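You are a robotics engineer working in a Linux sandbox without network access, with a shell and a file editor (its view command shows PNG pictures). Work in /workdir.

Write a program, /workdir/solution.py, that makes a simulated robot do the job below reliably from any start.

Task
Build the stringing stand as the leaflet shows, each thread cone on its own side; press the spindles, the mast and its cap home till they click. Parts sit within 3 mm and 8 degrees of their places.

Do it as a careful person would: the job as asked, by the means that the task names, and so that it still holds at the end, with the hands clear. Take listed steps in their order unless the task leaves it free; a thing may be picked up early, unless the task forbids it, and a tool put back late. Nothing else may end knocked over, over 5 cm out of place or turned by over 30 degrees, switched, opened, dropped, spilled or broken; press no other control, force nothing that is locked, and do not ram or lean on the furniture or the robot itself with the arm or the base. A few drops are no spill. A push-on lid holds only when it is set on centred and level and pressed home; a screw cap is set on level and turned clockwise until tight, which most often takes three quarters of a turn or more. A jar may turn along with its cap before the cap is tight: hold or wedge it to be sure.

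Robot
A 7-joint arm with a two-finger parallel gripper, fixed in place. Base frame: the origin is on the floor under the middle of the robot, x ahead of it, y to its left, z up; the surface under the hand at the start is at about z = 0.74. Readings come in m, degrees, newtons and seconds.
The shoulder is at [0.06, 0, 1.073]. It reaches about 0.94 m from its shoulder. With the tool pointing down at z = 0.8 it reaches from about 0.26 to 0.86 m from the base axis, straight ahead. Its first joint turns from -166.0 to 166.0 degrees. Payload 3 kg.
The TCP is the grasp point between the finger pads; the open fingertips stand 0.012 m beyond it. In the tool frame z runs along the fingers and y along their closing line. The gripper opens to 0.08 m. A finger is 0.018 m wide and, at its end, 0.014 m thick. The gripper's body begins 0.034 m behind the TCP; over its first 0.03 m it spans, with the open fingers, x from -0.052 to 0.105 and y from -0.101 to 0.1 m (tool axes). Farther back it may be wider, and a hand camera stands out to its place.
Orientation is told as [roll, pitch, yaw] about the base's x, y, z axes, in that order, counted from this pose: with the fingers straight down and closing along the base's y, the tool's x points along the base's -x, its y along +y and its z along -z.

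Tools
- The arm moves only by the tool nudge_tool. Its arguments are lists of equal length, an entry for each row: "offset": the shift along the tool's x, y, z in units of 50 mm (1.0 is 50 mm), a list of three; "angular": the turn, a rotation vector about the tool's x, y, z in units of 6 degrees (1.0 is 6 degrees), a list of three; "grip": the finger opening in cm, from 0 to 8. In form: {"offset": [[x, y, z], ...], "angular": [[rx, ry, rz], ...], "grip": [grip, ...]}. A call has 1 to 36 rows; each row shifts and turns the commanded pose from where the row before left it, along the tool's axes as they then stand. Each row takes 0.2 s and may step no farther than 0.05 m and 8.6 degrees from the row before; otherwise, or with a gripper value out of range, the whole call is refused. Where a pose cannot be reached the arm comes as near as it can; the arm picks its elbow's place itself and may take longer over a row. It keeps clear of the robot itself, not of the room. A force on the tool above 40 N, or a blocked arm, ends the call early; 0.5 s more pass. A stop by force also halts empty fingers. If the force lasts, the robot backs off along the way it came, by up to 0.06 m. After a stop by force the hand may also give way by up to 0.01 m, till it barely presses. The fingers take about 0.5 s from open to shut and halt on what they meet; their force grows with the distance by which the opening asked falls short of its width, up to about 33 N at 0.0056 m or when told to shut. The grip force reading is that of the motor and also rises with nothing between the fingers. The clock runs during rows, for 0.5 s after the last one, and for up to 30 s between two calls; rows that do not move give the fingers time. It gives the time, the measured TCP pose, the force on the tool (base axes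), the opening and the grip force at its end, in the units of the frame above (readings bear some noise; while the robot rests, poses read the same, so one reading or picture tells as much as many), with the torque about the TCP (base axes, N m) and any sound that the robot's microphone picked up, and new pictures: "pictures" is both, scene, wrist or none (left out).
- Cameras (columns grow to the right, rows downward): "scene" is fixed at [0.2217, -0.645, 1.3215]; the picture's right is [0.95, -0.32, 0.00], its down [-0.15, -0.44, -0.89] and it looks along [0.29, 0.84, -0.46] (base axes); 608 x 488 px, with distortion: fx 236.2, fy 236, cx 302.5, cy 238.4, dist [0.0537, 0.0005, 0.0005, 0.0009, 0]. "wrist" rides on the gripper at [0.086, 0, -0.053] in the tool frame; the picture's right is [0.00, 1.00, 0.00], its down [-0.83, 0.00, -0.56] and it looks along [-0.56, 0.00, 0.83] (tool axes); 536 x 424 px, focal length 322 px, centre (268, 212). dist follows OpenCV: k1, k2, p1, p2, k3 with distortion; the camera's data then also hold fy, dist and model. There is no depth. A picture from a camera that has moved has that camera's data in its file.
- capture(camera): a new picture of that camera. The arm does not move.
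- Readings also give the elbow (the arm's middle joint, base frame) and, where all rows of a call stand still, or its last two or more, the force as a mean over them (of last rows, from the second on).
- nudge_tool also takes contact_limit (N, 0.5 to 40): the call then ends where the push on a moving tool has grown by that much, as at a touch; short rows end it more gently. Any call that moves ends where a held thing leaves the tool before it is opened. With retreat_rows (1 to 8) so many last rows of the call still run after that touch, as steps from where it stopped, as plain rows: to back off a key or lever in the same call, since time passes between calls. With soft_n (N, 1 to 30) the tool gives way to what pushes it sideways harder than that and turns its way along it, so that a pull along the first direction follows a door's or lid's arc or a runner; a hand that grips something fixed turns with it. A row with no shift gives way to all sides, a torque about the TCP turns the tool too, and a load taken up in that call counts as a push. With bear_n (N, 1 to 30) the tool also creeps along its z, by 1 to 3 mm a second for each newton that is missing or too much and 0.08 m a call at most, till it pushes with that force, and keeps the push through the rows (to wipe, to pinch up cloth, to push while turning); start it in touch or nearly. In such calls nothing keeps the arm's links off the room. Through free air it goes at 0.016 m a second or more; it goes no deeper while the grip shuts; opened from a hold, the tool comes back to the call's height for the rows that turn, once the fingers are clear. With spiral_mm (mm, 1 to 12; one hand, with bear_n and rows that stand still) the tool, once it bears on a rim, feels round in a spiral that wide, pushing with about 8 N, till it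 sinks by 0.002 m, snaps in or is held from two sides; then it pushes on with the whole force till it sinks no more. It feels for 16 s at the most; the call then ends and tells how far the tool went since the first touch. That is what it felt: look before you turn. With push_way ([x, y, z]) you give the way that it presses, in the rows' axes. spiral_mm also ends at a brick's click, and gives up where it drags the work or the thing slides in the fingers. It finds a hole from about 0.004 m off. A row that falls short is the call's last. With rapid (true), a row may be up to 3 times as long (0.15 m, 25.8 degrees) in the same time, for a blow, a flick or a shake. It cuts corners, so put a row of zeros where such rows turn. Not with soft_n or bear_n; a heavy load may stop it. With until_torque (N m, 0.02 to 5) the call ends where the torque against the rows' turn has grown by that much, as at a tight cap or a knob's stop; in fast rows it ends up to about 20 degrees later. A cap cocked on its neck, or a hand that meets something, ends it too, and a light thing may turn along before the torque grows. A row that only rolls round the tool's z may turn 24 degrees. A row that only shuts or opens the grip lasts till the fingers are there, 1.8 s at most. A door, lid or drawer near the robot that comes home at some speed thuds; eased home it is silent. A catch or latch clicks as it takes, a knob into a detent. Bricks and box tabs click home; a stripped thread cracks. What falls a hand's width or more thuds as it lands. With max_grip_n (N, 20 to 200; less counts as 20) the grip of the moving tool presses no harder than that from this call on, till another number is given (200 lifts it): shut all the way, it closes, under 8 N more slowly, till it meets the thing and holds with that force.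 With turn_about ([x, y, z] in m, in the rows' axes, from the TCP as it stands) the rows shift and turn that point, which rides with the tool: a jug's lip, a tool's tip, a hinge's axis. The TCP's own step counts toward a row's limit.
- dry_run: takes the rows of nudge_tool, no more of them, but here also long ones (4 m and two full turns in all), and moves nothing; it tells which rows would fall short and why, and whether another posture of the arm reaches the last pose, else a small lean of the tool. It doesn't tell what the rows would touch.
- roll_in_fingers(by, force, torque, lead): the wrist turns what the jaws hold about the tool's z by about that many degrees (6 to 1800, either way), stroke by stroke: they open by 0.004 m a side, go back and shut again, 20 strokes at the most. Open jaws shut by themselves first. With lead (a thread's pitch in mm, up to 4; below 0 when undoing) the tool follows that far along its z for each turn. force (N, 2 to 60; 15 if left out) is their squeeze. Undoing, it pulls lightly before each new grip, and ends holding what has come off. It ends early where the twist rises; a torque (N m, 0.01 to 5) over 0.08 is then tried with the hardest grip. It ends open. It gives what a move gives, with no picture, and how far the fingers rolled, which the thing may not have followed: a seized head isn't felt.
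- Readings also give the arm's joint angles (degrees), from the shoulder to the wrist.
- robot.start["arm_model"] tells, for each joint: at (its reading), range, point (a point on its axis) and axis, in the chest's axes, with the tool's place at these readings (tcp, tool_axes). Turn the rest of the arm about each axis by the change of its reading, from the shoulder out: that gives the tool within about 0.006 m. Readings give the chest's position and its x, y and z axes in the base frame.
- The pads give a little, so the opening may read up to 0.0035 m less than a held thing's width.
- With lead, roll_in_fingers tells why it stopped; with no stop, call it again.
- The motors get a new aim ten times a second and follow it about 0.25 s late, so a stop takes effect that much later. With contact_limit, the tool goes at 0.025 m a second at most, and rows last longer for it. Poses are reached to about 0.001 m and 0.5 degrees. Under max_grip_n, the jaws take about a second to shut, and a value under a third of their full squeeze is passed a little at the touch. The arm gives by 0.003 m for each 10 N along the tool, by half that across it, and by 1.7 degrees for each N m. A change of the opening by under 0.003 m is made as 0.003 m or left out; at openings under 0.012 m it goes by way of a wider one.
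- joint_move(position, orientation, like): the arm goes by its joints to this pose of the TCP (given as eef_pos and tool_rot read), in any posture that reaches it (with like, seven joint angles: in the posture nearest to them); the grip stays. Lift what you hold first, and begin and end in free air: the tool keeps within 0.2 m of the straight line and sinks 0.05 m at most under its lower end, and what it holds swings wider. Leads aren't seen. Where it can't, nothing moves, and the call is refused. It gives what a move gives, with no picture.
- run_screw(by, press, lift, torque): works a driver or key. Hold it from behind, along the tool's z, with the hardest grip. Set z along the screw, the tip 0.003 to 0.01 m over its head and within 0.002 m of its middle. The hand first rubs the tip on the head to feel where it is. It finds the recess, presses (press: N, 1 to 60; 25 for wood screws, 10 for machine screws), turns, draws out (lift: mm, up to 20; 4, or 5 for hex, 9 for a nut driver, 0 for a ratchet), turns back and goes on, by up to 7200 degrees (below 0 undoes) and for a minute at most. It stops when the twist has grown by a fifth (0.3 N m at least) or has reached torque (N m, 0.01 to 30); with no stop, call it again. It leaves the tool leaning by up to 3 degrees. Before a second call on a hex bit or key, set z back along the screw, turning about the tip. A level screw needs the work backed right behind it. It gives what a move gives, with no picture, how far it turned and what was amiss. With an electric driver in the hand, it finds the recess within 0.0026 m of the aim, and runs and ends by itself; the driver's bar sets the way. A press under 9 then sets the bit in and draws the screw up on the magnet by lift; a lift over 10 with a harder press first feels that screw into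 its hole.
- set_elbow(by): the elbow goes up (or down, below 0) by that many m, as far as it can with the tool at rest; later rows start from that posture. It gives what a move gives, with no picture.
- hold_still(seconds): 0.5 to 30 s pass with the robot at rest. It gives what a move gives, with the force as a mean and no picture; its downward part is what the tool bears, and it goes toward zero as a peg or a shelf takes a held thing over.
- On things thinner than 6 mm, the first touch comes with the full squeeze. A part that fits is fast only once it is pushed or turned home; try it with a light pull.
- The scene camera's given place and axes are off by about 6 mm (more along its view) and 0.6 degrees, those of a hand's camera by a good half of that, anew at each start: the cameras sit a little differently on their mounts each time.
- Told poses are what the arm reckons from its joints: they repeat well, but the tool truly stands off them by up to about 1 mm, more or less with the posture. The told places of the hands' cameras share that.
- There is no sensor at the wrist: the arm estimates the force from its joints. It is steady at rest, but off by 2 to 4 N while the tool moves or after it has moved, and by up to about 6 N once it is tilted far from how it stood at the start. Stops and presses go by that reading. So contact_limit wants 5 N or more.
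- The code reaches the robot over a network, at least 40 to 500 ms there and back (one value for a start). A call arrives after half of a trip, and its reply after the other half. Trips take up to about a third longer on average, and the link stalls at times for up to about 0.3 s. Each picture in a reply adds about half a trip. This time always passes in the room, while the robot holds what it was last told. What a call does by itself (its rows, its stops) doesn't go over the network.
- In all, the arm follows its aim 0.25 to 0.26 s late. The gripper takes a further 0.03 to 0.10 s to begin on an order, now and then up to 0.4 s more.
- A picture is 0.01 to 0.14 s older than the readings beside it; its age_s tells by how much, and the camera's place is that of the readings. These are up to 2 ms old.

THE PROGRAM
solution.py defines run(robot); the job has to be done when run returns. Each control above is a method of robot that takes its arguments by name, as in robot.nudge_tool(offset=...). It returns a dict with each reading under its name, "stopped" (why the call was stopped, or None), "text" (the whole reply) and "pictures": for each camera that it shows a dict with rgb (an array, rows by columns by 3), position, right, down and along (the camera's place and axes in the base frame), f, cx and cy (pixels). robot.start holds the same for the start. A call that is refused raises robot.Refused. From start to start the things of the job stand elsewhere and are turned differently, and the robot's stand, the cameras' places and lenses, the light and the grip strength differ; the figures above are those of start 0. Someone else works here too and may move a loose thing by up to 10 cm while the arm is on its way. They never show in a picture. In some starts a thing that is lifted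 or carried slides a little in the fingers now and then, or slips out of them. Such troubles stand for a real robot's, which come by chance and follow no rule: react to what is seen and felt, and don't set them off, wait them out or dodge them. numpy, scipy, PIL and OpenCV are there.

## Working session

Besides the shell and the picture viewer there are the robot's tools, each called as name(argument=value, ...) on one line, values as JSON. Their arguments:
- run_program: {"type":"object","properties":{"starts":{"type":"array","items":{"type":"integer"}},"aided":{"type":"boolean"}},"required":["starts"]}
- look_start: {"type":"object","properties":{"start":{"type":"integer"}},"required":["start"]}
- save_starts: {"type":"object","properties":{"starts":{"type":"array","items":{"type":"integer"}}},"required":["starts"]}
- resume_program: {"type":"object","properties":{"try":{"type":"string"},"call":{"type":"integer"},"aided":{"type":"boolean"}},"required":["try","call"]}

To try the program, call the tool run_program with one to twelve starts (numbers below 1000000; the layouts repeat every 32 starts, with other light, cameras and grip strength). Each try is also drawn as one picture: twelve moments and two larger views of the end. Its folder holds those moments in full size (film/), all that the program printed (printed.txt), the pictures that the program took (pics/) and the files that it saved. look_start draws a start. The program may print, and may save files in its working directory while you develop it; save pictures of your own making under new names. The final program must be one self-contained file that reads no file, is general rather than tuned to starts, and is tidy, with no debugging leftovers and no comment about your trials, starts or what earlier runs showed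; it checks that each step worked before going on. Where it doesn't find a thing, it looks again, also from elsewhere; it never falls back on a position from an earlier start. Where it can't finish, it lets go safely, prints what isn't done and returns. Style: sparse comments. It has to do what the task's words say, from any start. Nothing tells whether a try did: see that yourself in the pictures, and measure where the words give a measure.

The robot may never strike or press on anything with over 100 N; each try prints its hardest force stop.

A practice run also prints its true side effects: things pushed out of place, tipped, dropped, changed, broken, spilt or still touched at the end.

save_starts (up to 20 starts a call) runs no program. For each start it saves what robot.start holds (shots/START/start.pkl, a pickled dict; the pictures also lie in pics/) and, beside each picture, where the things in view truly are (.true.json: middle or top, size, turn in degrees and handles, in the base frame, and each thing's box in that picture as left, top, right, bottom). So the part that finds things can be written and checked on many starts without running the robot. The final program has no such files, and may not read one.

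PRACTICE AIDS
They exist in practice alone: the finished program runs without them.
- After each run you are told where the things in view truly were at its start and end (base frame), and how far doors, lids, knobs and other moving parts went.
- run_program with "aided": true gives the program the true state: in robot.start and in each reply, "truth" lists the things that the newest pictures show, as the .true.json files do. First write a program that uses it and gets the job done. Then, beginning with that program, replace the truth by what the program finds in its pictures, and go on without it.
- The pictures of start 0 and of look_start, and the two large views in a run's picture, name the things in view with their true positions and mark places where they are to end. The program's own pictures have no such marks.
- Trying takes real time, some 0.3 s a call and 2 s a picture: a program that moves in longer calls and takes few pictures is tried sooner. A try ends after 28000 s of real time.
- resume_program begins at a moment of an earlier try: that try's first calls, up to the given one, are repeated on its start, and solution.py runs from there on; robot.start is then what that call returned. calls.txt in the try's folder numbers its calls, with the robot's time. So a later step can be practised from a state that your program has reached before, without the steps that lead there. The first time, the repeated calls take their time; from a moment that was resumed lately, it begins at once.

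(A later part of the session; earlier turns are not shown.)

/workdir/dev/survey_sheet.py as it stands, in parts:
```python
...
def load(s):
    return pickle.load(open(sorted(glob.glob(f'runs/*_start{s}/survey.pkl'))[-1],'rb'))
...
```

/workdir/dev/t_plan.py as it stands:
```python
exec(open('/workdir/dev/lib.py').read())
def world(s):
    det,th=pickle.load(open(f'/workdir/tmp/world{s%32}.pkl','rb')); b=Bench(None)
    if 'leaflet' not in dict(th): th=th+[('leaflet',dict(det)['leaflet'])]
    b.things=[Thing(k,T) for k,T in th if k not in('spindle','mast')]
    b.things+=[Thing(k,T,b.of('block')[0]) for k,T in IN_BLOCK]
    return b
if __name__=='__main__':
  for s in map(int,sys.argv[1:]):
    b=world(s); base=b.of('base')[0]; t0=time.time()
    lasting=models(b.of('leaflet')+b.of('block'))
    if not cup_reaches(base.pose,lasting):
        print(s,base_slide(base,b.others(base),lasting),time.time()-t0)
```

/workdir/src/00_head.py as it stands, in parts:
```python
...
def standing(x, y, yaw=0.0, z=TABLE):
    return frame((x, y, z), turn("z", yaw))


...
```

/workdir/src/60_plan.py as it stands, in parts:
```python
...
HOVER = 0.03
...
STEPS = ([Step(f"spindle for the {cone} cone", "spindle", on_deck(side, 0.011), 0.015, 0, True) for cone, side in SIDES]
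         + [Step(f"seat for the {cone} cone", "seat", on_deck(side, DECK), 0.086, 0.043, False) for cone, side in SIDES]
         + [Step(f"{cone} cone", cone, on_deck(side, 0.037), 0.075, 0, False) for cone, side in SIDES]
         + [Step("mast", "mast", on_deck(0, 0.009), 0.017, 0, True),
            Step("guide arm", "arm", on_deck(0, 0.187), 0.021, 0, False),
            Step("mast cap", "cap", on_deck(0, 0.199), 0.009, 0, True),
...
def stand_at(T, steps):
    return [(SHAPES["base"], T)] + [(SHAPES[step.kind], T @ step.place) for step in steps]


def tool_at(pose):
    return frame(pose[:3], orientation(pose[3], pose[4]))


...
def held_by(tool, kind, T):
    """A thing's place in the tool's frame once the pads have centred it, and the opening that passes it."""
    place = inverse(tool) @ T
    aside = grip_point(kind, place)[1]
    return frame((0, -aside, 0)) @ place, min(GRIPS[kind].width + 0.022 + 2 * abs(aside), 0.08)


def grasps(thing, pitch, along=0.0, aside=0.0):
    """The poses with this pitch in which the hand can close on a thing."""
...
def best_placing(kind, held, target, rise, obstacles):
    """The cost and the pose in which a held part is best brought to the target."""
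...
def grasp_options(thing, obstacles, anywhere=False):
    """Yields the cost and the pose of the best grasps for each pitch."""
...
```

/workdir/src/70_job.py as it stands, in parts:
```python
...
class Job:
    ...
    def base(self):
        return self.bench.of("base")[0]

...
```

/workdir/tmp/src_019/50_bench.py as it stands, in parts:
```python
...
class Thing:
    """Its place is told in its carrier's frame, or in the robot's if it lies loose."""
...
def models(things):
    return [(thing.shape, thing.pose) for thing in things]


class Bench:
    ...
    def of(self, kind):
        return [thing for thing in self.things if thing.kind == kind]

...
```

```bash
cd /workdir && grep -A32 "Trouble.*slipped" runs/022_start67/log.txt | cut -c1-190 | sed 's/^ *//' | grep -v "^#\|travel"; echo; awk '/#290/{f=1} f' runs/022_start70/log.txt | head -48 | cut -c1-190 | sed 's/^ *//' | grep -v "travel"; grep -B6 "Trouble sight" runs/022_start70/log.txt runs/022_start86/log.txt | cut -c1-190;  cat dev/ov.py
```

```text
> recover it slipped in the fingers
> mount spindle for the lime cone
> fetch spindle for the lime cone
> make_room spindle for the lime cone
choose spindle for the lime cone -> (spindle[0.5149 0.4602 0.7400 y-112.0 t0.0] (0.5149 0.4602 0.8190 y27.3 p15.0)) s0.67
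> review spindle[0.5149 0.4602 0.7400 y-112.0 t0.0]
locate (view27) spindle ([-0.0500 0.0000 0.0066 y0.0 t90.0]) [0.5149 0.4602 0.7906] () -> None s0.38
find_again view27 spindle[0.5149 0.4602 0.7400 y-112.0 t0.0] -> False s0.38
check view27 spindle[0.5149 0.4602 0.7400 y-112.0 t0.0] -> False s0.08
locate (view29) spindle ([-0.0500 0.0000 0.0066 y0.0 t90.0]) None () -> None s0.36
find_again view29 spindle[0.5149 0.4602 0.7400 y-112.0 t0.0] -> False s0.36
check view29 spindle[0.5149 0.4602 0.7400 y-112.0 t0.0] -> False s0.06
locate (view31) spindle ([-0.0500 0.0000 0.0066 y0.0 t90.0]) None () -> None s0.56
find_again view31 spindle[0.5149 0.4602 0.7400 y-112.0 t0.0] -> False s0.56
check view31 spindle[0.5149 0.4602 0.7400 y-112.0 t0.0] -> False s0.17
locate (view33) spindle ([-0.0500 0.0000 0.0066 y0.0 t90.0]) None () -> None s0.00
find_again view33 spindle[0.5149 0.4602 0.7400 y-112.0 t0.0] -> False s0.00
check view33 spindle[0.5149 0.4602 0.7400 y-112.0 t0.0] -> False s0.05
locate (view35) spindle ([-0.0500 0.0000 0.0066 y0.0 t90.0]) None () -> None s0.00
find_again view35 spindle[0.5149 0.4602 0.7400 y-112.0 t0.0] -> False s0.00
check view35 spindle[0.5149 0.4602 0.7400 y-112.0 t0.0] -> False s0.15

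#290 t573.8 x22 [0.5013, 0.3808, 0.997] [-0.1, 15.0, 130.6] F[0.7, 1.6, -0.9] w0.0 j3=-2.6 j5=-17.7 stopped in row 20: the held thing left the tool; the commanded pose is now the mea
> recover it slipped in the fingers
#291 t575.5 x5 [0.5009, 0.3804, 1.0406] [-0.2, 14.9, 130.5] F[0.7, 1.2, -0.1] w0.0 j3=-2.1 j5=-16.8 
> mount mast cap
> fetch mast cap
> make_room mast cap
choose mast cap -> (cap[0.5014 0.3808 0.7400 y102.5 t0.0] None) s0.54
> review cap[0.5014 0.3808 0.7400 y102.5 t0.0]
#292 t580.5 x13 [0.4562, 0.3421, 1.1297] [-0.2, 15.2, 40.5] F[-0.1, 1.2, -1.8] w0.0 j3=-5.0 j5=0.1 
locate (view293) cap ([0.0000 0.0000 0.0000 y0.0 t0.0]) [0.5014 0.3808 0.7493] () -> [0.4475 0.3230 0.7400 y-0.0 t0.0] s0.49
find_again view293 cap[0.5014 0.3808 0.7400 y102.5 t0.0] -> True s0.49
choose mast cap -> (cap[0.4475 0.3230 0.7400 y-0.0 t0.0] (0.4475 0.3230 0.7575 y51.8 p10.0)) s0.49
> pick cap[0.4475 0.3230 0.7400 y-0.0 t0.0] (0.4475 0.3230 0.7575 y51.8 p10.0)
> take_hold cap[0.4475 0.3230 0.7400 y-0.0 t0.0] (0.4475 0.3230 0.7575 y51.8 p10.0)
#294 t585.6 x9 [0.4472, 0.3233, 0.8478] [0.1, 10.0, 52.2] F[1.6, 2.1, -0.5] w0.046 j3=-6.2 j5=0.1 
#295 t588.7 x12 [0.4472, 0.3235, 0.796] [0.1, 10.0, 51.7] F[0.4, 1.9, 0.0] w0.046 j3=-5.4 j5=0.9 
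fit_near view296 cap[0.4475 0.3230 0.7400 y-0.0 t0.0] -> (0.3686 [0.4495 0.3238 0.7400 y0.0 t0.0]) s0.37
#297 t591.7 x9 [0.4488, 0.3236, 0.7593] [0.1, 10.0, 51.7] F[2.0, 0.8, -0.7] w0.046 j3=-4.7 j5=1.3 
#298 t592.6 x1 [0.4503, 0.3237, 0.7577] [0.1, 10.0, 51.6] F[1.1, 0.1, -1.1] w0.046 j3=-4.7 j5=1.3 
#299 t593.9 x2 [0.45, 0.3238, 0.7577] [0.1, 10.0, 51.7] F[1.5, 0.1, -1.2] w0.0236 j3=-4.7 j5=1.3 
#300 t595.4 x4 [0.4499, 0.3237, 0.7874] [0.1, 10.0, 51.7] F[0.0, -0.8, -1.1] w0.0236 j3=-4.9 j5=0.7 
< cap[0.4497 0.3235 0.7697 y0.0 t0.0]
> line_up cap[0.4497 0.3235 0.7697 y0.0 t0.0] mast cap
#301 t600.2 x19 [0.5464, 0.4208, 0.9955] [0.1, 10.1, 130.8] F[0.5, 1.6, -1.0] w0.0236 j3=-1.0 j5=-11.4 
#302 t601.1 x1 [0.5461, 0.4205, 0.9955] [0.1, 10.1, 130.8] F[0.4, 1.4, -1.0] w0.0236 j3=-1.0 j5=-11.5 
> sight cap[0.5463 0.4202 0.9778 y79.1 t0.1] mast cap
fit_held view303 cap[0.5463 0.4202 0.9778 y79.1 t0.1] -> 0.5287 s0.40
fit_base view303 -> [0.5324 0.4074 0.7399 y-48.9 t0.0] s0.56
< [0.5473 0.4203 0.9390 y-48.9 t0.0]
#304 t603.8 x1 [0.5466, 0.4199, 0.9948] [-0.3, 3.7, 130.8] F[1.7, 0.5, 0.9] w0.0236 j3=0.7 j5=-4.7 
#305 t604.7 x1 [0.5472, 0.421, 0.9934] [0.1, 4.3, 130.9] F[1.0, 0.7, 1.5] w0.0236 j3=0.6 j5=-5.4 
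> sight cap[0.5475 0.4207 0.9774 y79.2 t0.3] mast cap
fit_held view306 cap[0.5475 0.4207 0.9774 y79.2 t0.3] -> 0.5276 s0.53
fit_base view306 -> [0.5323 0.4072 0.7398 y-48.9 t0.0] s0.55
< [0.5471 0.4202 0.9390 y-48.9 t0.0]
#307 t608.0 x5 [0.5469, 0.4207, 0.9744] [0.2, 3.8, 130.9] F[0.4, 0.8, 0.4] w0.0236 j3=0.8 j5=-5.0 
#308 t608.8 x1 [0.547, 0.4206, 0.9686] [0.2, 3.8, 130.9] F[0.7, 0.5, 0.0] w0.0236 j3=0.8 j5=-5.1 
> insert cap[0.5472 0.4202 0.9526 y79.2 t0.2] mast cap
> sight cap[0.5472 0.4202 0.9526 y79.2 t0.2] mast cap
fit_held view309 cap[0.5472 0.4202 0.9526 y79.2 t0.2] -> 0.4654 s0.41
fit_base view309 -> [0.5325 0.4075 0.7396 y-48.9 t0.0] s0.54
< [0.5475 0.4207 0.9390 y-48.9 t0.0]
#310 t611.2 x1 [0.547, 0.4205, 0.9675] [0.2, 3.8, 130.9] F[0.7, 0.6, 0.0] w0.0236 j3=0.8 j5=-5.1 
runs/022_start70/log.txt-      #256 t506.1 x1 [0.5499, 0.4232, 0.9658] [-0.3, 15.2, 131.0] F[0.3, 1.0, -1.8] w0.0217 j3=0.6 j5=-18.7 
runs/022_start70/log.txt-      #257 t507.8 x6 [0.5488, 0.423, 0.9645] [-0.2, 15.2, 131.0] F[-0.1, 1.4, -0.6] w0.0217 j3=-1.7 j5=-17.7 stopped in row 5: the force on the tool changed by as mu
runs/022_start70/log.txt-      #258 t509.1 x3 [0.5491, 0.4226, 0.9691] [-0.2, 15.2, 131.0] F[0.5, 1.0, -2.6] w0.0217 j3=-1.6 j5=-17.6 
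runs/022_start70/log.txt-      > sight arm[0.5488 0.4227 0.9534 y131.1 t0.2] guide arm
runs/022_start70/log.txt-        fit_held view259 arm[0.5488 0.4227 0.9534 y131.1 t0.2] -> 0.6638 s0.60
runs/022_start70/log.txt-        fit_base view259 -> None s0.33
runs/022_start70/log.txt:        !! Trouble sight the base is not where it was
--
runs/022_start86/log.txt-      #59 t185.8 x5 [0.4769, -0.0359, 0.8559] [0.0, 14.4, 12.6] F[0.3, 0.8, -0.7] w0.0122 j3=-2.1 j5=-5.5 
runs/022_start86/log.txt-      #60 t186.8 x1 [0.4762, -0.0356, 0.8494] [0.1, 14.5, 12.6] F[0.6, -0.4, -2.1] w0.0122 j3=-2.1 j5=-5.5 
runs/022_start86/log.txt-    > insert spindle[0.4762 -0.0356 0.7701 y-125.9 t0.2] spindle for the lime cone
runs/022_start86/log.txt-      > sight spindle[0.4762 -0.0356 0.7701 y-125.9 t0.2] spindle for the lime cone
runs/022_start86/log.txt-        fit_held view61 spindle[0.4762 -0.0356 0.7701 y-125.9 t0.2] -> 0.6837 s0.62
runs/022_start86/log.txt-        fit_base view61 -> None s0.29
runs/022_start86/log.txt:        !! Trouble sight the base is not where it was
exec(open('/workdir/dev/lib.py').read())
ims=[]
for a in sys.argv[1:]:
    run,n=a.split(':'); v,b=logged(run,n); ims.append(overlay(v,b.others(),2 if len(sys.argv)<6 else 1))
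sheet(ims,cols=2 if len(ims)<5 else 3)
```

```bash
cd /workdir && ls runs/022_start68/v20*.pkl runs/022_start68/v21*.pkl | tr '\n' ' '; python3 dev/ov.py 022_start67:27 022_start68:208 022_start70:296 022_start70:259 022_start86:61 022_start70:303
```

```text
runs/022_start68/v20.pkl runs/022_start68/v200.pkl runs/022_start68/v208.pkl runs/022_start68/v210.pkl runs/022_start68/v212.pkl runs/022_start68/v214.pkl runs/022_start68/v216.pkl runs/022_start68/v218.pkl 
```

View /workdir/tmp/a.png

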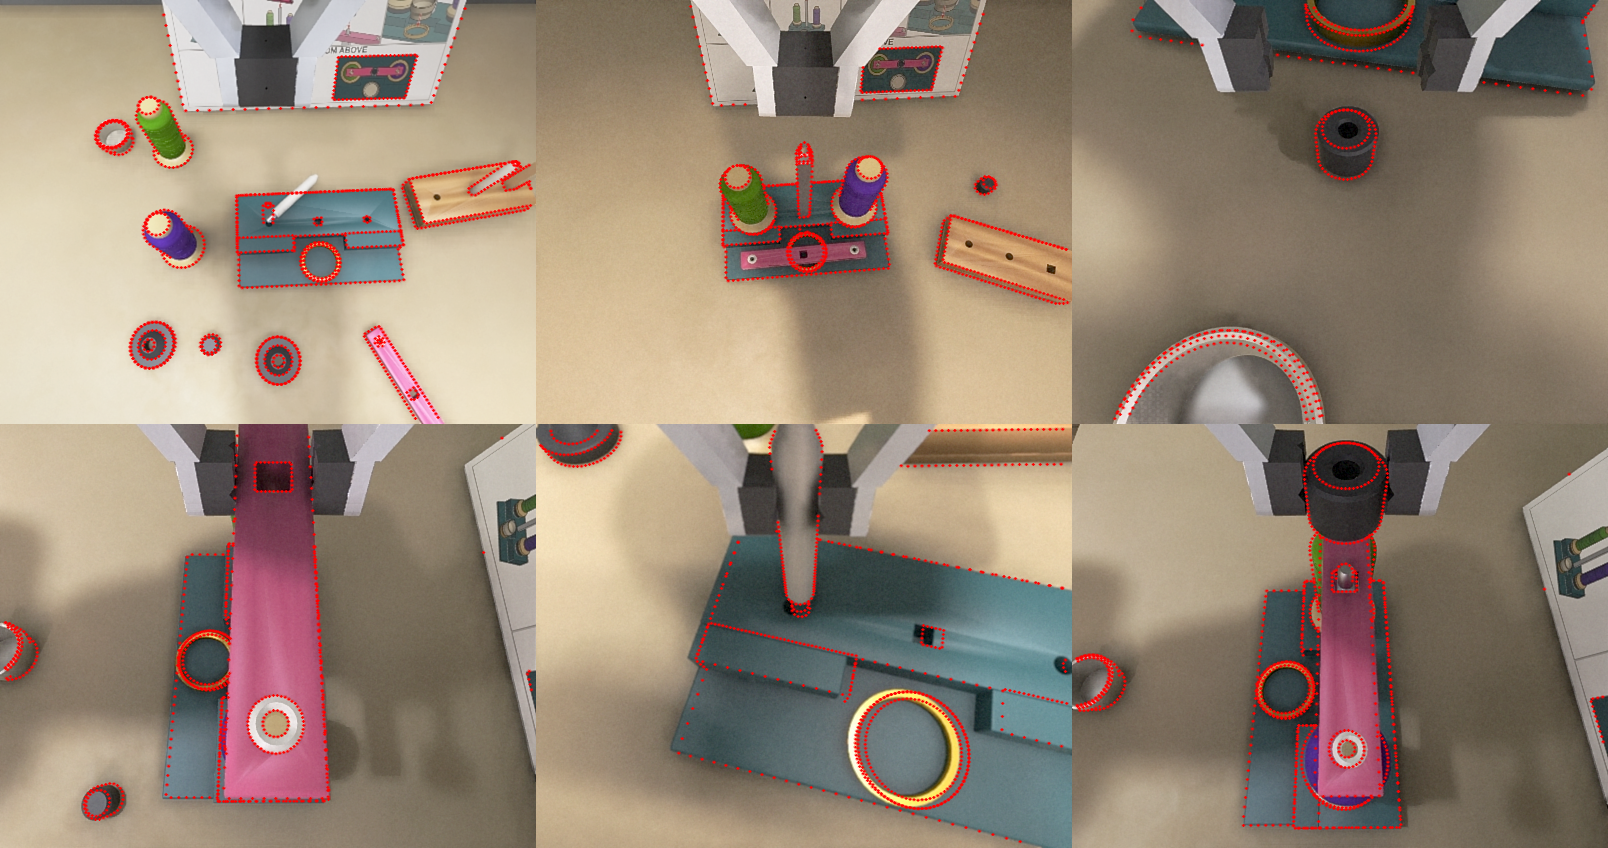

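```bash
cd /workdir && cat tmp/st0.txt tmp/st1.txt; cat > dev/t_cup2.py <<'EOF'
exec(open('/workdir/dev/t_plan.py').read().split("if __name__")[0])
cup,step=Thing('cup',standing(.5,0)),STEPS[-1]
print([o[1][4] for o in grasp_options(cup,[])])
def costs(base,lasting):
    obs=lasting+stand_at(base,STEPS[:-1])
    return [best_placing('cup',held_by(tool_at(grasps(cup,p)[0]),'cup',cup.pose)[0],base@step.place,step.entry+HOVER,obs)[0] for p in (-10,-15,-20,-25,-30,45,50,55)]
for s,B in ((22,standing(.456,-.101,-90)),(31,standing(.592,.423,110)),(31,standing(.594,.424,91)),(22,standing(.457,-.057,-97))):
    b=world(s); print(s,np.round(costs(B,models(b.of('leaflet')+b.of('block'))),1))
for s in range(32):
    b=world(s); c=costs(b.of('base')[0].pose,models(b.of('leaflet')+b.of('block'))); print(s,round(min(c[:-1]),1),end=' | ')
EOF
python3 dev/t_cup2.py; python3 - <<'EOF'
import json,glob
f=sorted(glob.glob('/workdir/shots/*/pics/*wrist.true.json'))[0]
print(json.dumps(json.load(open(f)))[:700])
EOF
```

```text
6 relay-arm 
7 relay-cap 
22 relay-arm slid 6cm -10 
38 relay-arm 
39 relay-cap 
43 FAIL guide arm: the hand can't get at it violet r0.62 y-14 room177
49 cap:slow g2 e0.51 cap:slow g2 e0.49 
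54 relay-arm slid 6cm -10 
[np.float64(15.0), np.float64(10.0), np.float64(20.0), np.float64(5.0), np.float64(25.0), np.float64(0.0), np.float64(30.0), np.float64(-5.0), np.float64(35.0), np.float64(-10.0), np.float64(40.0), np.float64(-15.0), np.float64(45.0), np.float64(-20.0), np.float64(50.0), np.float64(-25.0), np.float64(55.0), np.float64(-30.0), np.float64(-35.0)]
22 [inf inf inf inf inf inf inf inf]
31 [inf inf inf inf inf inf inf inf]
31 [ inf  inf  inf 20.1  inf  inf  inf  inf]
22 [20.1 17.6  inf  inf  inf  inf  inf  inf]
0 13.7 | 1 14.1 | 2 13.6 | 3 13.4 | 4 13.7 | 5 13.8 | 6 12.3 | 7 12.8 | 8 13.9 | 9 15.8 | 10 13.2 | 11 14.7 | 12 15.0 | 13 16.7 | 14 12.6 | 15 13.0 | 16 13.9 | 17 12.4 | 18 14.2 | 19 12.5 | 20 15.0 | 21 13.2 | 22 inf | 23 12.1 | 24 13.7 | 25 14.1 | 26 13.8 | 27 13.0 | 28 13.5 | 29 14.8 | 30 15.3 | 31 inf | {"time_s": 0.0, "things": [{"name": "stringing stand base", "centre": [0.532, 0.428, 0.753], "size": [0.23, 0.13, 0.026], "yaw": 35.0, "tilt": 0, "foot_top_z": [0.74, 0.766], "box": [176, 131, 349, 287]}, {"name": "cone seat", "centre": [0.422, 0.239, 0.751], "size": [0.056, 0.056, 0.022], "yaw": -130.0, "tilt": 0, "foot_top_z": [0.74, 0.762], "box": [86, 125, 136, 171]}, {"name": "lime thread cone", "centre": [0.418, 0.554, 0.798], "size": [0.062, 0.062, 0.117], "yaw": 134.0, "tilt": 0, "foot_top_z": [0.74, 0.857], "box": [344, 118, 421, 204]}, {"name": "cone seat", "centre": [0.268, 0.363, 0.751], "size": [0.056, 0.056, 0.022], "yaw": 162.0, "tilt": 0, "foot_top_z": [0.74, 0.762], "box": [
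```

```bash
cd /workdir && ls && wc -l src/* && cat mk.sh && cat src/00_head.py src/10_shapes.py src/20_fit.py
```

```text
dev
mk.sh
pics
runs
shots
solution.py
src
start0
tmp
  146 src/00_head.py
   89 src/10_shapes.py
  170 src/20_fit.py
  134 src/30_find.py
  264 src/40_arm.py
  154 src/50_bench.py
  166 src/60_plan.py
  403 src/70_job.py
 1526 total
cd /workdir; cat src/*.py "$@" > solution.py; python3 -c "import ast;ast.parse(open('/workdir/solution.py').read())"
"""Builds the stringing stand: spindles, seats, cones, mast, guide arm, cap and bead cup."""
from collections import namedtuple
from functools import cached_property
from itertools import groupby

import cv2
import numpy as np
from scipy.spatial import ConvexHull
from scipy.spatial.transform import Rotation

TABLE = 0.74
SHOULDER = np.array([0.06, 0.0, 1.073])
UP = np.array([0.0, 0.0, 1.0])


class Trouble(Exception):
    """A step went wrong and has to be taken up again."""


class Slipped(Trouble):
    """The fingers have lost their hold."""


class Awry(Trouble):
    """A part has to be put down and taken anew."""


# ---------------------------------------------------------------- geometry

def frame(p=(0, 0, 0), R=None):
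    T = np.eye(4)
    T[:3, 3] = p
    if R is not None:
        T[:3, :3] = R
    return T


def turn(axis, degrees):
    return Rotation.from_rotvec(np.radians(degrees) * np.eye(3)["xyz".index(axis)]).as_matrix()


def standing(x, y, yaw=0.0, z=TABLE):
    return frame((x, y, z), turn("z", yaw))


def apply(T, points):
    return np.asarray(points) @ T[:3, :3].T + T[:3, 3]


def inverse(T):
    return frame(-T[:3, :3].T @ T[:3, 3], T[:3, :3].T)


def yaw_of(T):
    return np.degrees(np.arctan2(T[1, 0], T[0, 0]))


def upright(T):
    return T[2, 2] > 0.95


def wrap(degrees, period=360.0):
    return (degrees + period / 2) % period - period / 2


def bearing(p):
    return np.degrees(np.arctan2(p[..., 1], p[..., 0] - SHOULDER[0]))


def radius(p):
    return np.hypot(p[..., 0] - SHOULDER[0], p[..., 1])


def polar(r, degrees, z):
    a = np.radians(degrees)
    return np.stack(np.broadcast_arrays(SHOULDER[0] + r * np.cos(a), r * np.sin(a), z), -1)


def apart(a, b):
    return float(np.hypot(a[0] - b[0], a[1] - b[1]))


def circle(r, z, x=0.0, y=0.0, n=32):
    a = np.arange(n) * 2 * np.pi / n
    return np.stack([x + r * np.cos(a), y + r * np.sin(a), np.full(n, z)], 1)


def rectangle(x0, x1, y0, y1, z):
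    return np.array([[x0, y0, z], [x1, y0, z], [x1, y1, z], [x0, y1, z]], float)


def lattice(xs, ys, zs):
    return np.stack(np.meshgrid(xs, ys, zs, indexing="ij"), -1).reshape(-1, 3).astype(float)


class Solid:
    """A convex piece of a thing."""

    def __init__(self, points):
        self.points = points
        self.planes = np.unique(ConvexHull(points).equations.round(7), axis=0)
        self.middle = (points.min(0) + points.max(0)) / 2
        self.half = points.max(0) - self.middle

    def distance(self, points):
        """About how far the points are from this wedge, box or turned piece."""
        if len(self.points) < 8:
            return (points @ self.planes[:, :3].T + self.planes[:, 3]).max(1)
        d = np.abs(points - self.middle)
        if len(self.points) > 8:
            d[:, 0], d[:, 1] = np.hypot(d[:, 0], d[:, 1]), -1
        d -= self.half
        return np.linalg.norm(np.maximum(d, 0), axis=1) + np.minimum(d.max(1), 0)

    def hides(self, eye, points):
        """Which lines of sight from eye to the points pass through this piece."""
        normals, offsets = self.planes[:, :3], self.planes[:, 3] + 0.0003
        start = normals @ eye + offsets
        rate = (points - eye) @ normals.T
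        cross = -start / np.where(np.abs(rate) < 1e-12, 1e-12, rate)
        enter = np.where(rate <= -1e-12, cross, 0).max(1)
        leave = np.where(rate > -1e-12, cross, 1).min(1)
        return enter < leave


def box(x0, x1, y0, y1, z0, z1):
    return Solid(np.vstack([rectangle(x0, x1, y0, y1, z0), rectangle(x0, x1, y0, y1, z1)]))


def post(half, z0, z1):
    return box(-half, half, -half, half, z0, z1)


def lathe(*profile):
    return Solid(np.vstack([circle(r, z) for r, z in profile]))


class Shape:
    """Convex pieces, closed lines that show on faces looking up, and points that show its colour."""

    def __init__(self, solids, marks=(), core=None):
        self.solids, self.marks, self.core = solids, marks, core
        self.points = np.vstack([s.points for s in solids] or marks)
        self.low, self.high = self.points.min(0), self.points.max(0)
        self.middle = (self.low + self.high) / 2
        self.size = np.linalg.norm(self.points - self.middle, axis=1).max()


# ---------------------------------------------------------------- the things, each with its foot at the origin

DECK, SOCKET_X, SOCKET_Y, RING_Y = 0.026, 0.07, 0.02, -0.035


def on_leaflet(points):
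    """From across and up the leaning page to the leaflet's frame."""
    return points @ turn("x", 63.5).T


SHAPES = {
    "leaflet": Shape([Solid(np.array([[x, y, z] for x in (-0.21, 0.21)
                                      for y, z in ((0.001, 0.002), (0.132, 0.265), (0.193, 0.002))]))],
                     [on_leaflet(rectangle(0.041, 0.162, 0.0155, 0.084, 0.0005))],
                     on_leaflet(lattice([-0.19, -0.16, -0.04, -0.015, 0.015, 0.03, 0.175, 0.195], [0.02, 0.07], 0))),
    "base": Shape([box(-0.115, 0.115, -0.065, 0.065, 0.001, 0.0068), box(-0.115, 0.115, 0, 0.065, 0.001, DECK),
                   box(-0.115, -0.0363, -0.0198, 0.001, 0.001, DECK), box(0.0363, 0.115, -0.0198, 0.001, 0.001, DECK),
                   Solid(np.vstack([circle(0.0272, z, 0, RING_Y) for z in (0.0068, 0.0153)]))],
                  [np.array([[side * x, y, DECK] for side in (-1, 1)
                             for x, y in [(0.115, 0.065), (0.115, -0.0198), (0.0363, -0.0198), (0.0363, 0)][::side]]),
                   rectangle(-0.0053, 0.0053, SOCKET_Y - 0.0053, SOCKET_Y + 0.0053, DECK)]
                  + [circle(0.0048, DECK, side * SOCKET_X, SOCKET_Y, 16) for side in (-1, 1)]
                  + [circle(r, 0.0153, 0, RING_Y) for r in (0.0272, 0.0236)],
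                  lattice([-0.1, -0.045, 0.045, 0.1], [-0.05, 0, 0.05], 0.005)),
    "block": Shape([box(-0.085, 0.085, -0.035, 0.035, 0, 0.028)], [rectangle(-0.085, 0.085, -0.035, 0.035, 0.028)],
                   lattice([-0.072, -0.028, 0.028, 0.072], [-0.022, 0, 0.022], 0.024)),
    "spindle": Shape([lathe((0.003, 0), (0.0044, 0.002), (0.0044, 0.0153)),
                      lathe((0.0066, 0.0153), (0.0066, 0.093), (0.003, 0.1013))], [circle(0.003, 0.1013, n=12)],
                     lattice(0, 0, np.linspace(0.025, 0.09, 6))),
    "mast": Shape([post(0.0046, 0, 0.017), post(0.0073, 0.017, 0.1778), post(0.005, 0.1778, 0.1878),
                   lathe((0.0036, 0.1878), (0.0036, 0.197), (0.0027, 0.199))],
                  [rectangle(-0.0073, 0.0073, -0.0073, 0.0073, 0.1778), rectangle(-0.005, 0.005, -0.005, 0.005, 0.1878)],
                  lattice(0, 0, np.linspace(0.025, 0.17, 8))),
    "seat": Shape([lathe((0.0279, 0), (0.0281, 0.01)), lathe((0.0177, 0.01), (0.0097, 0.0216))],
                  [circle(0.0281, 0.01), circle(0.0072, 0.0216, n=16)], circle(0.02, 0.008, n=10)),
    "arm": Shape([box(-0.085, 0.085, -0.011, 0.011, 0, 0.012)],
                 [rectangle(-0.0054, 0.0054, -0.0054, 0.0054, 0.012)]
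                 + [circle(r, 0.0123, side * SOCKET_X, n=16) for side in (-1, 1) for r in (0.0063, 0.0029)],
                 lattice([-0.055, -0.035, -0.015, 0.015, 0.035, 0.055], [-0.003, 0.003], 0.01)),
    "cap": Shape([lathe((0.012, 0), (0.012, 0.0155), (0.0092, 0.0186))], [circle(0.0092, 0.0186)],
                 circle(0.005, 0.01, n=6)),
    "cup": Shape([lathe((0.022, 0), (0.022, 0.0108)), lathe((0.0209, 0.006), (0.0259, 0.0157), (0.0261, 0.0261))],
                 [circle(0.0261, 0.0261), circle(0.0246, 0.0272), circle(0.0229, 0.0261)], circle(0.017, 0.016, n=10)),
}
SHAPES["lime"] = SHAPES["violet"] = Shape(
    [lathe((0.0296, 0), (0.0313, 0.0043), (0.023, 0.0146)), lathe((0.0228, 0.0126), (0.0232, 0.0981), (0.0148, 0.11)),
     lathe((0.0148, 0.108), (0.0131, 0.1172))], [circle(0.0131, 0.1172)],
    np.vstack([circle(0.0195, z, n=6) for z in (0.04, 0.07, 0.095)]))

# Log colour against the table's (red less green, blue less green, brightness) and how far it may stray.
PAINT = {
    "leaflet": ((-0.09, 0.2, 0.15), (0.1, 0.1, 0.6)),
    "base": ((-0.52, 0.3, -0.45), (0.2, 0.2, 0.7)),
    "lime": ((-0.62, -1.4, -1.0), (0.3, 0.5, 0.9)),
    "violet": ((0.5, 1.35, -0.9), (0.3, 0.45, 0.9)),
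    "arm": ((0.68, 0.62, -0.05), (0.28, 0.25, 0.7)),
    "block": ((0.17, -0.17, -0.2), (0.09, 0.14, 0.6)),
    "seat": ((-0.13, 0.27, -1.1), (0.13, 0.14, 0.5)),
    "cap": ((-0.13, 0.26, -0.95), (0.13, 0.14, 0.5)),
    "cup": ((-0.08, 0.16, 0.15), (0.09, 0.1, 0.5)),
    "spindle": ((-0.06, 0.13, 0.05), (0.12, 0.14, 0.6)),
    "mast": ((-0.05, 0.1, -0.2), (0.2, 0.25, 0.8)),
}
PERIOD = {"leaflet": 360, "base": 360, "block": 180, "arm": 180, "mast": 90}

# How a part lies once it has fallen over.
FALLEN = {"spindle": [frame((-0.05, 0, 0.0066), turn("y", 90))], "mast": [frame((-0.1, 0, 0.0073), turn("y", 90))],
          "lime": [frame((-0.055, 0, 0.0316), turn("y", 94.9))], "violet": [frame((-0.055, 0, 0.0316), turn("y", 94.9))]}


def finger(side):
    """A finger's pieces, in the tool's axes from the face of its pad."""
    pad = [(0, 0.0094), (0.014, 0.0094), (0, -0.0061), (0.0078, -0.0061), (0.0135, -0.0061)]
    stem = [(0.0082, -0.0061), (0.0145, -0.0061), (0.017, -0.024), (0.026, -0.024), (0.017, -0.04), (0.028, -0.04)]
    return Shape([Solid(np.array([[x, side * y, z] for x in (-0.0076, front) for y, z in piece]))
                  for front, piece in ((0.0088, pad), (0.0096, stem))])


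def pad_borders(side):
    """The lines that bound a finger's black pad, in the tool's axes turned over."""
    lines = [[(8.8, 1.5, 9.4), (8.8, 8.4, 9.4)], [(8.9, 9.35, 7.8), (9.1, 9.35, -4.8)],
             [(7.9, 7.95, -6.2), (-5.9, 7.95, -6.2)], [(-7.65, 7, -6.25), (-7.65, 1.9, -6.25)]]
    return Shape([], list(np.array(lines) * [-0.001, 0.001 * side, -0.001]))


FINGERS = {side: finger(side) for side in (-1, 1)}
PAD_BORDERS = {side: pad_borders(side) for side in (-1, 1)}


# ---------------------------------------------------------------- pictures and edge fitting

class View:
    """A picture of the hand's camera, with the hand as it stood."""

    def __init__(self, picture, tool, opening, mount):
        self.rgb = np.asarray(picture["rgb"], np.float32)
        self.height, self.width = self.rgb.shape[:2]
        axes = np.stack([picture["right"], picture["down"], picture["along"]], 1)
        self.told = frame(apply(tool, CAMERA), Rotation.from_matrix(axes).as_matrix())
        self.f = picture["f"]
        self.centre = np.array([picture["cx"], picture["cy"]]) - 0.5
        self.tool, self.opening = tool, opening
        self.remount(mount)
        soft = cv2.GaussianBlur(self.rgb, (0, 0), 1.0)
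        self.level = np.log(soft + 8)
        self.gx = cv2.Sobel(np.log(soft + 25), cv2.CV_32F, 1, 0, scale=0.125)
        self.gy = cv2.Sobel(np.log(soft + 25), cv2.CV_32F, 0, 1, scale=0.125)

    @cached_property
    def edges(self):
        """For eight directions of the normal, how clearly an edge shows near each pixel."""
        normals = circle(1, 0, n=16)[:8, :2].astype(np.float32)
        return np.stack([cv2.GaussianBlur(cv2.dilate(clearness(self.gx, self.gy, *n), np.ones((3, 3), np.uint8)), (0, 0), 1)
                         for n in normals])

    @cached_property
    def free(self):
        """The pixels that show neither the border nor a finger."""
        mask = np.pad(np.ones((self.height - 2, self.width - 2), np.uint8), 1)
        for shape, T in self.fingers():
            for solid in shape.solids:
                cv2.fillConvexPoly(mask, cv2.convexHull(self.project(apply(T, solid.points)).astype(np.int32)), 0)
        return cv2.erode(mask, np.ones((7, 7), np.uint8)) > 0

    def remount(self, mount):
        self.pose = self.told @ frame(mount[:3], Rotation.from_rotvec(mount[3:]).as_matrix())
        self.eye = self.pose[:3, 3]

    def local(self, points):
        return (points - self.eye) @ self.pose[:3, :3]

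    def project(self, points):
        q = self.local(points)
        return self.centre + self.f * q[..., :2] / np.maximum(q[..., 2:], 0.01)

    def on_plane(self, pixels, z):
        flat = (np.asarray(pixels, float) - self.centre) / self.f
        rays = np.concatenate([flat, np.ones_like(flat[..., :1])], -1) @ self.pose[:3, :3].T
        return self.eye + rays * (z - self.eye[2]) / np.minimum(rays[..., 2:], -0.05)

    def inside(self, pixels, border=4):
        return ((pixels > border) & (pixels < np.array([self.width, self.height]) - 1 - border)).all(-1)

    def fingers(self):
        return [(FINGERS[side], self.tool @ frame((0, side * self.opening / 2, 0))) for side in (-1, 1)]

    def pads(self):
        return [(self, PAD_BORDERS[side], self.tool @ frame((0, side * self.opening / 2, 0), turn("y", 180)), [])
                for side in (-1, 1)]

    def sees(self, points, blockers):
        seen = self.inside(self.project(points)) & (self.local(points)[:, 2] > 0.02)
        for shape, T in list(blockers) + self.fingers():
            if not seen.any():
                break
            back = inverse(T)
            eye, local = apply(back, self.eye), apply(back, points)
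            rays = local - eye
            along = np.clip(rays @ (shape.middle - eye) / (rays ** 2).sum(1), 0, 1)
            near = seen & (np.linalg.norm(eye + along[:, None] * rays - shape.middle, axis=1) < shape.size)
            if near.any():
                seen[near] = ~np.any([s.hides(eye, local[near]) for s in shape.solids], 0)
        return seen


def sample(image, pixels):
    grid = np.asarray(pixels, np.float32).reshape(len(pixels), -1, 2)
    out = cv2.remap(image, grid, None, cv2.INTER_LINEAR, borderMode=cv2.BORDER_REPLICATE)
    return out.reshape(pixels.shape[:-1] + image.shape[2:])


def spaced(loop, pixels, step):
    """Points along a closed line, evenly spaced in the picture, and the line's normals there."""
    sides = np.roll(pixels, -1, 0) - pixels
    lengths = np.linalg.norm(sides, axis=1) + 1e-9
    ends = np.cumsum(lengths)
    count = int(np.clip(ends[-1] / step, 6, 400 / step))
    at = (np.arange(count) + 0.5) * ends[-1] / count
    i = np.searchsorted(ends, at)
    part = 1 - (ends[i] - at) / lengths[i]
    points = loop[i] + part[:, None] * (np.roll(loop, -1, 0)[i] - loop[i])
    return points, np.stack([sides[i, 1], -sides[i, 0]], 1) / lengths[i, None]


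def outline(view, shape, T, blockers=(), step=2.5):
    """Points on the visible edges, in the thing's frame, and the edges' normals in the picture."""
    loops = []
    for solid in shape.solids:
        hull = cv2.convexHull(view.project(apply(T, solid.points)).astype(np.float32), returnPoints=False)
        loops.append(solid.points[hull[:, 0]])
    eye = apply(inverse(T), view.eye)
    loops += [mark for mark in shape.marks if eye[2] > mark[0, 2] + 0.01]
    lines = [spaced(loop, view.project(apply(T, loop)), step) for loop in loops]
    points, normals = (np.vstack(part) for part in zip(*lines))
    seen = view.sees(apply(T, points), [(shape, T), *blockers])
    return points[seen], normals[seen]


def clearness(gx, gy, nx, ny):
    """How clearly these gradients show an edge with this normal, from 0 to 1."""
    across = np.linalg.norm(gx * nx + gy * ny, axis=-1)
    along = np.linalg.norm(gx * ny - gy * nx, axis=-1)
    clear = np.maximum(across - 1.5 * along, 0)
    return clear / (clear + 0.04)


def find_edges(view, pixels, normals, width):
    """The nearest clear edge along each normal: its offset in pixels and its weight."""
    steps = np.arange(-width - 2, width + 2.01, 0.5)
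    tangents = normals[:, ::-1] * [1, -1]
    line = pixels[:, None] + steps[None, :, None] * normals[:, None]
    profile = sum(sample(view.rgb, line + k * tangents[:, None]) for k in (-1, 0, 1)) / 3
    slope = cv2.filter2D(profile, -1, np.array([[-1, -2, -1.5, 0, 1.5, 2, 1]], np.float32) / 8.5)
    slope = np.linalg.norm(slope, axis=2)
    peaks = (slope >= np.roll(slope, 1, 1)) & (slope >= np.roll(slope, -1, 1)) & (np.abs(steps) <= width)
    i = (peaks * np.sqrt(slope) * np.exp(-0.7 * (steps / width) ** 2)).argmax(1)
    rows = np.arange(len(i))
    before, peak, after = slope[rows, i - 1], slope[rows, i], slope[rows, (i + 1) % len(steps)]
    offsets = steps[i] + 0.25 * (before - after) / np.minimum(before - 2 * peak + after, -1e-6)
    spots = pixels + offsets[:, None] * normals
    weights = clearness(sample(view.gx, spots), sample(view.gy, spots), normals[:, :1], normals[:, 1:]) * peaks[rows, i]
    return np.where(weights > 0, offsets, 0), weights


def fit_edges(scene, spread, widths=(4, 2.5, 1.5, 1.5), start=None):
    """Finds the parameters v for which scene(v), a list of (view, shape, pose, blockers), meets the
    edges in the pictures. spread is the prior's width for each parameter. Also gives the support."""
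    spread = np.asarray(spread, float)
    v = np.zeros(len(spread)) if start is None else np.array(start, float)
    support = 0.0
    for width in widths:
        found = []
        for view, shape, T, blockers in scene(v):
            points, normals = outline(view, shape, T, blockers)
            if len(points) == 0:
                found.append((points, normals, normals, np.zeros(0)))
                continue
            pixels = view.project(apply(T, points))
            offsets, weights = find_edges(view, pixels, normals, width)
            found.append((points, normals, pixels + offsets[:, None] * normals, weights))
        weights = np.concatenate([f[3] for f in found])
        if len(weights) < 10:
            return v, 0.0

        def misses(u):
            return np.concatenate([((view.project(apply(T, f[0])) - f[2]) * f[1]).sum(1)
                                   for (view, _, T, _), f in zip(scene(u), found)])

        miss = misses(v)
        J = np.stack([(misses(v + d) - miss) / 0.01 for d in np.diag(spread) * 0.01], 1)
        change = np.zeros(len(v))
        for _ in range(5):
            w = weights / (1 + ((miss + J @ change) / (0.3 * width)) ** 2)
            change = np.linalg.solve(J.T @ (J * w[:, None]) + np.eye(len(v)), -J.T @ (w * miss) - v / spread)
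        v = v + change * spread
        support = float(np.mean(weights * np.exp(-(miss + J @ change) ** 2)))
    return v, support
```

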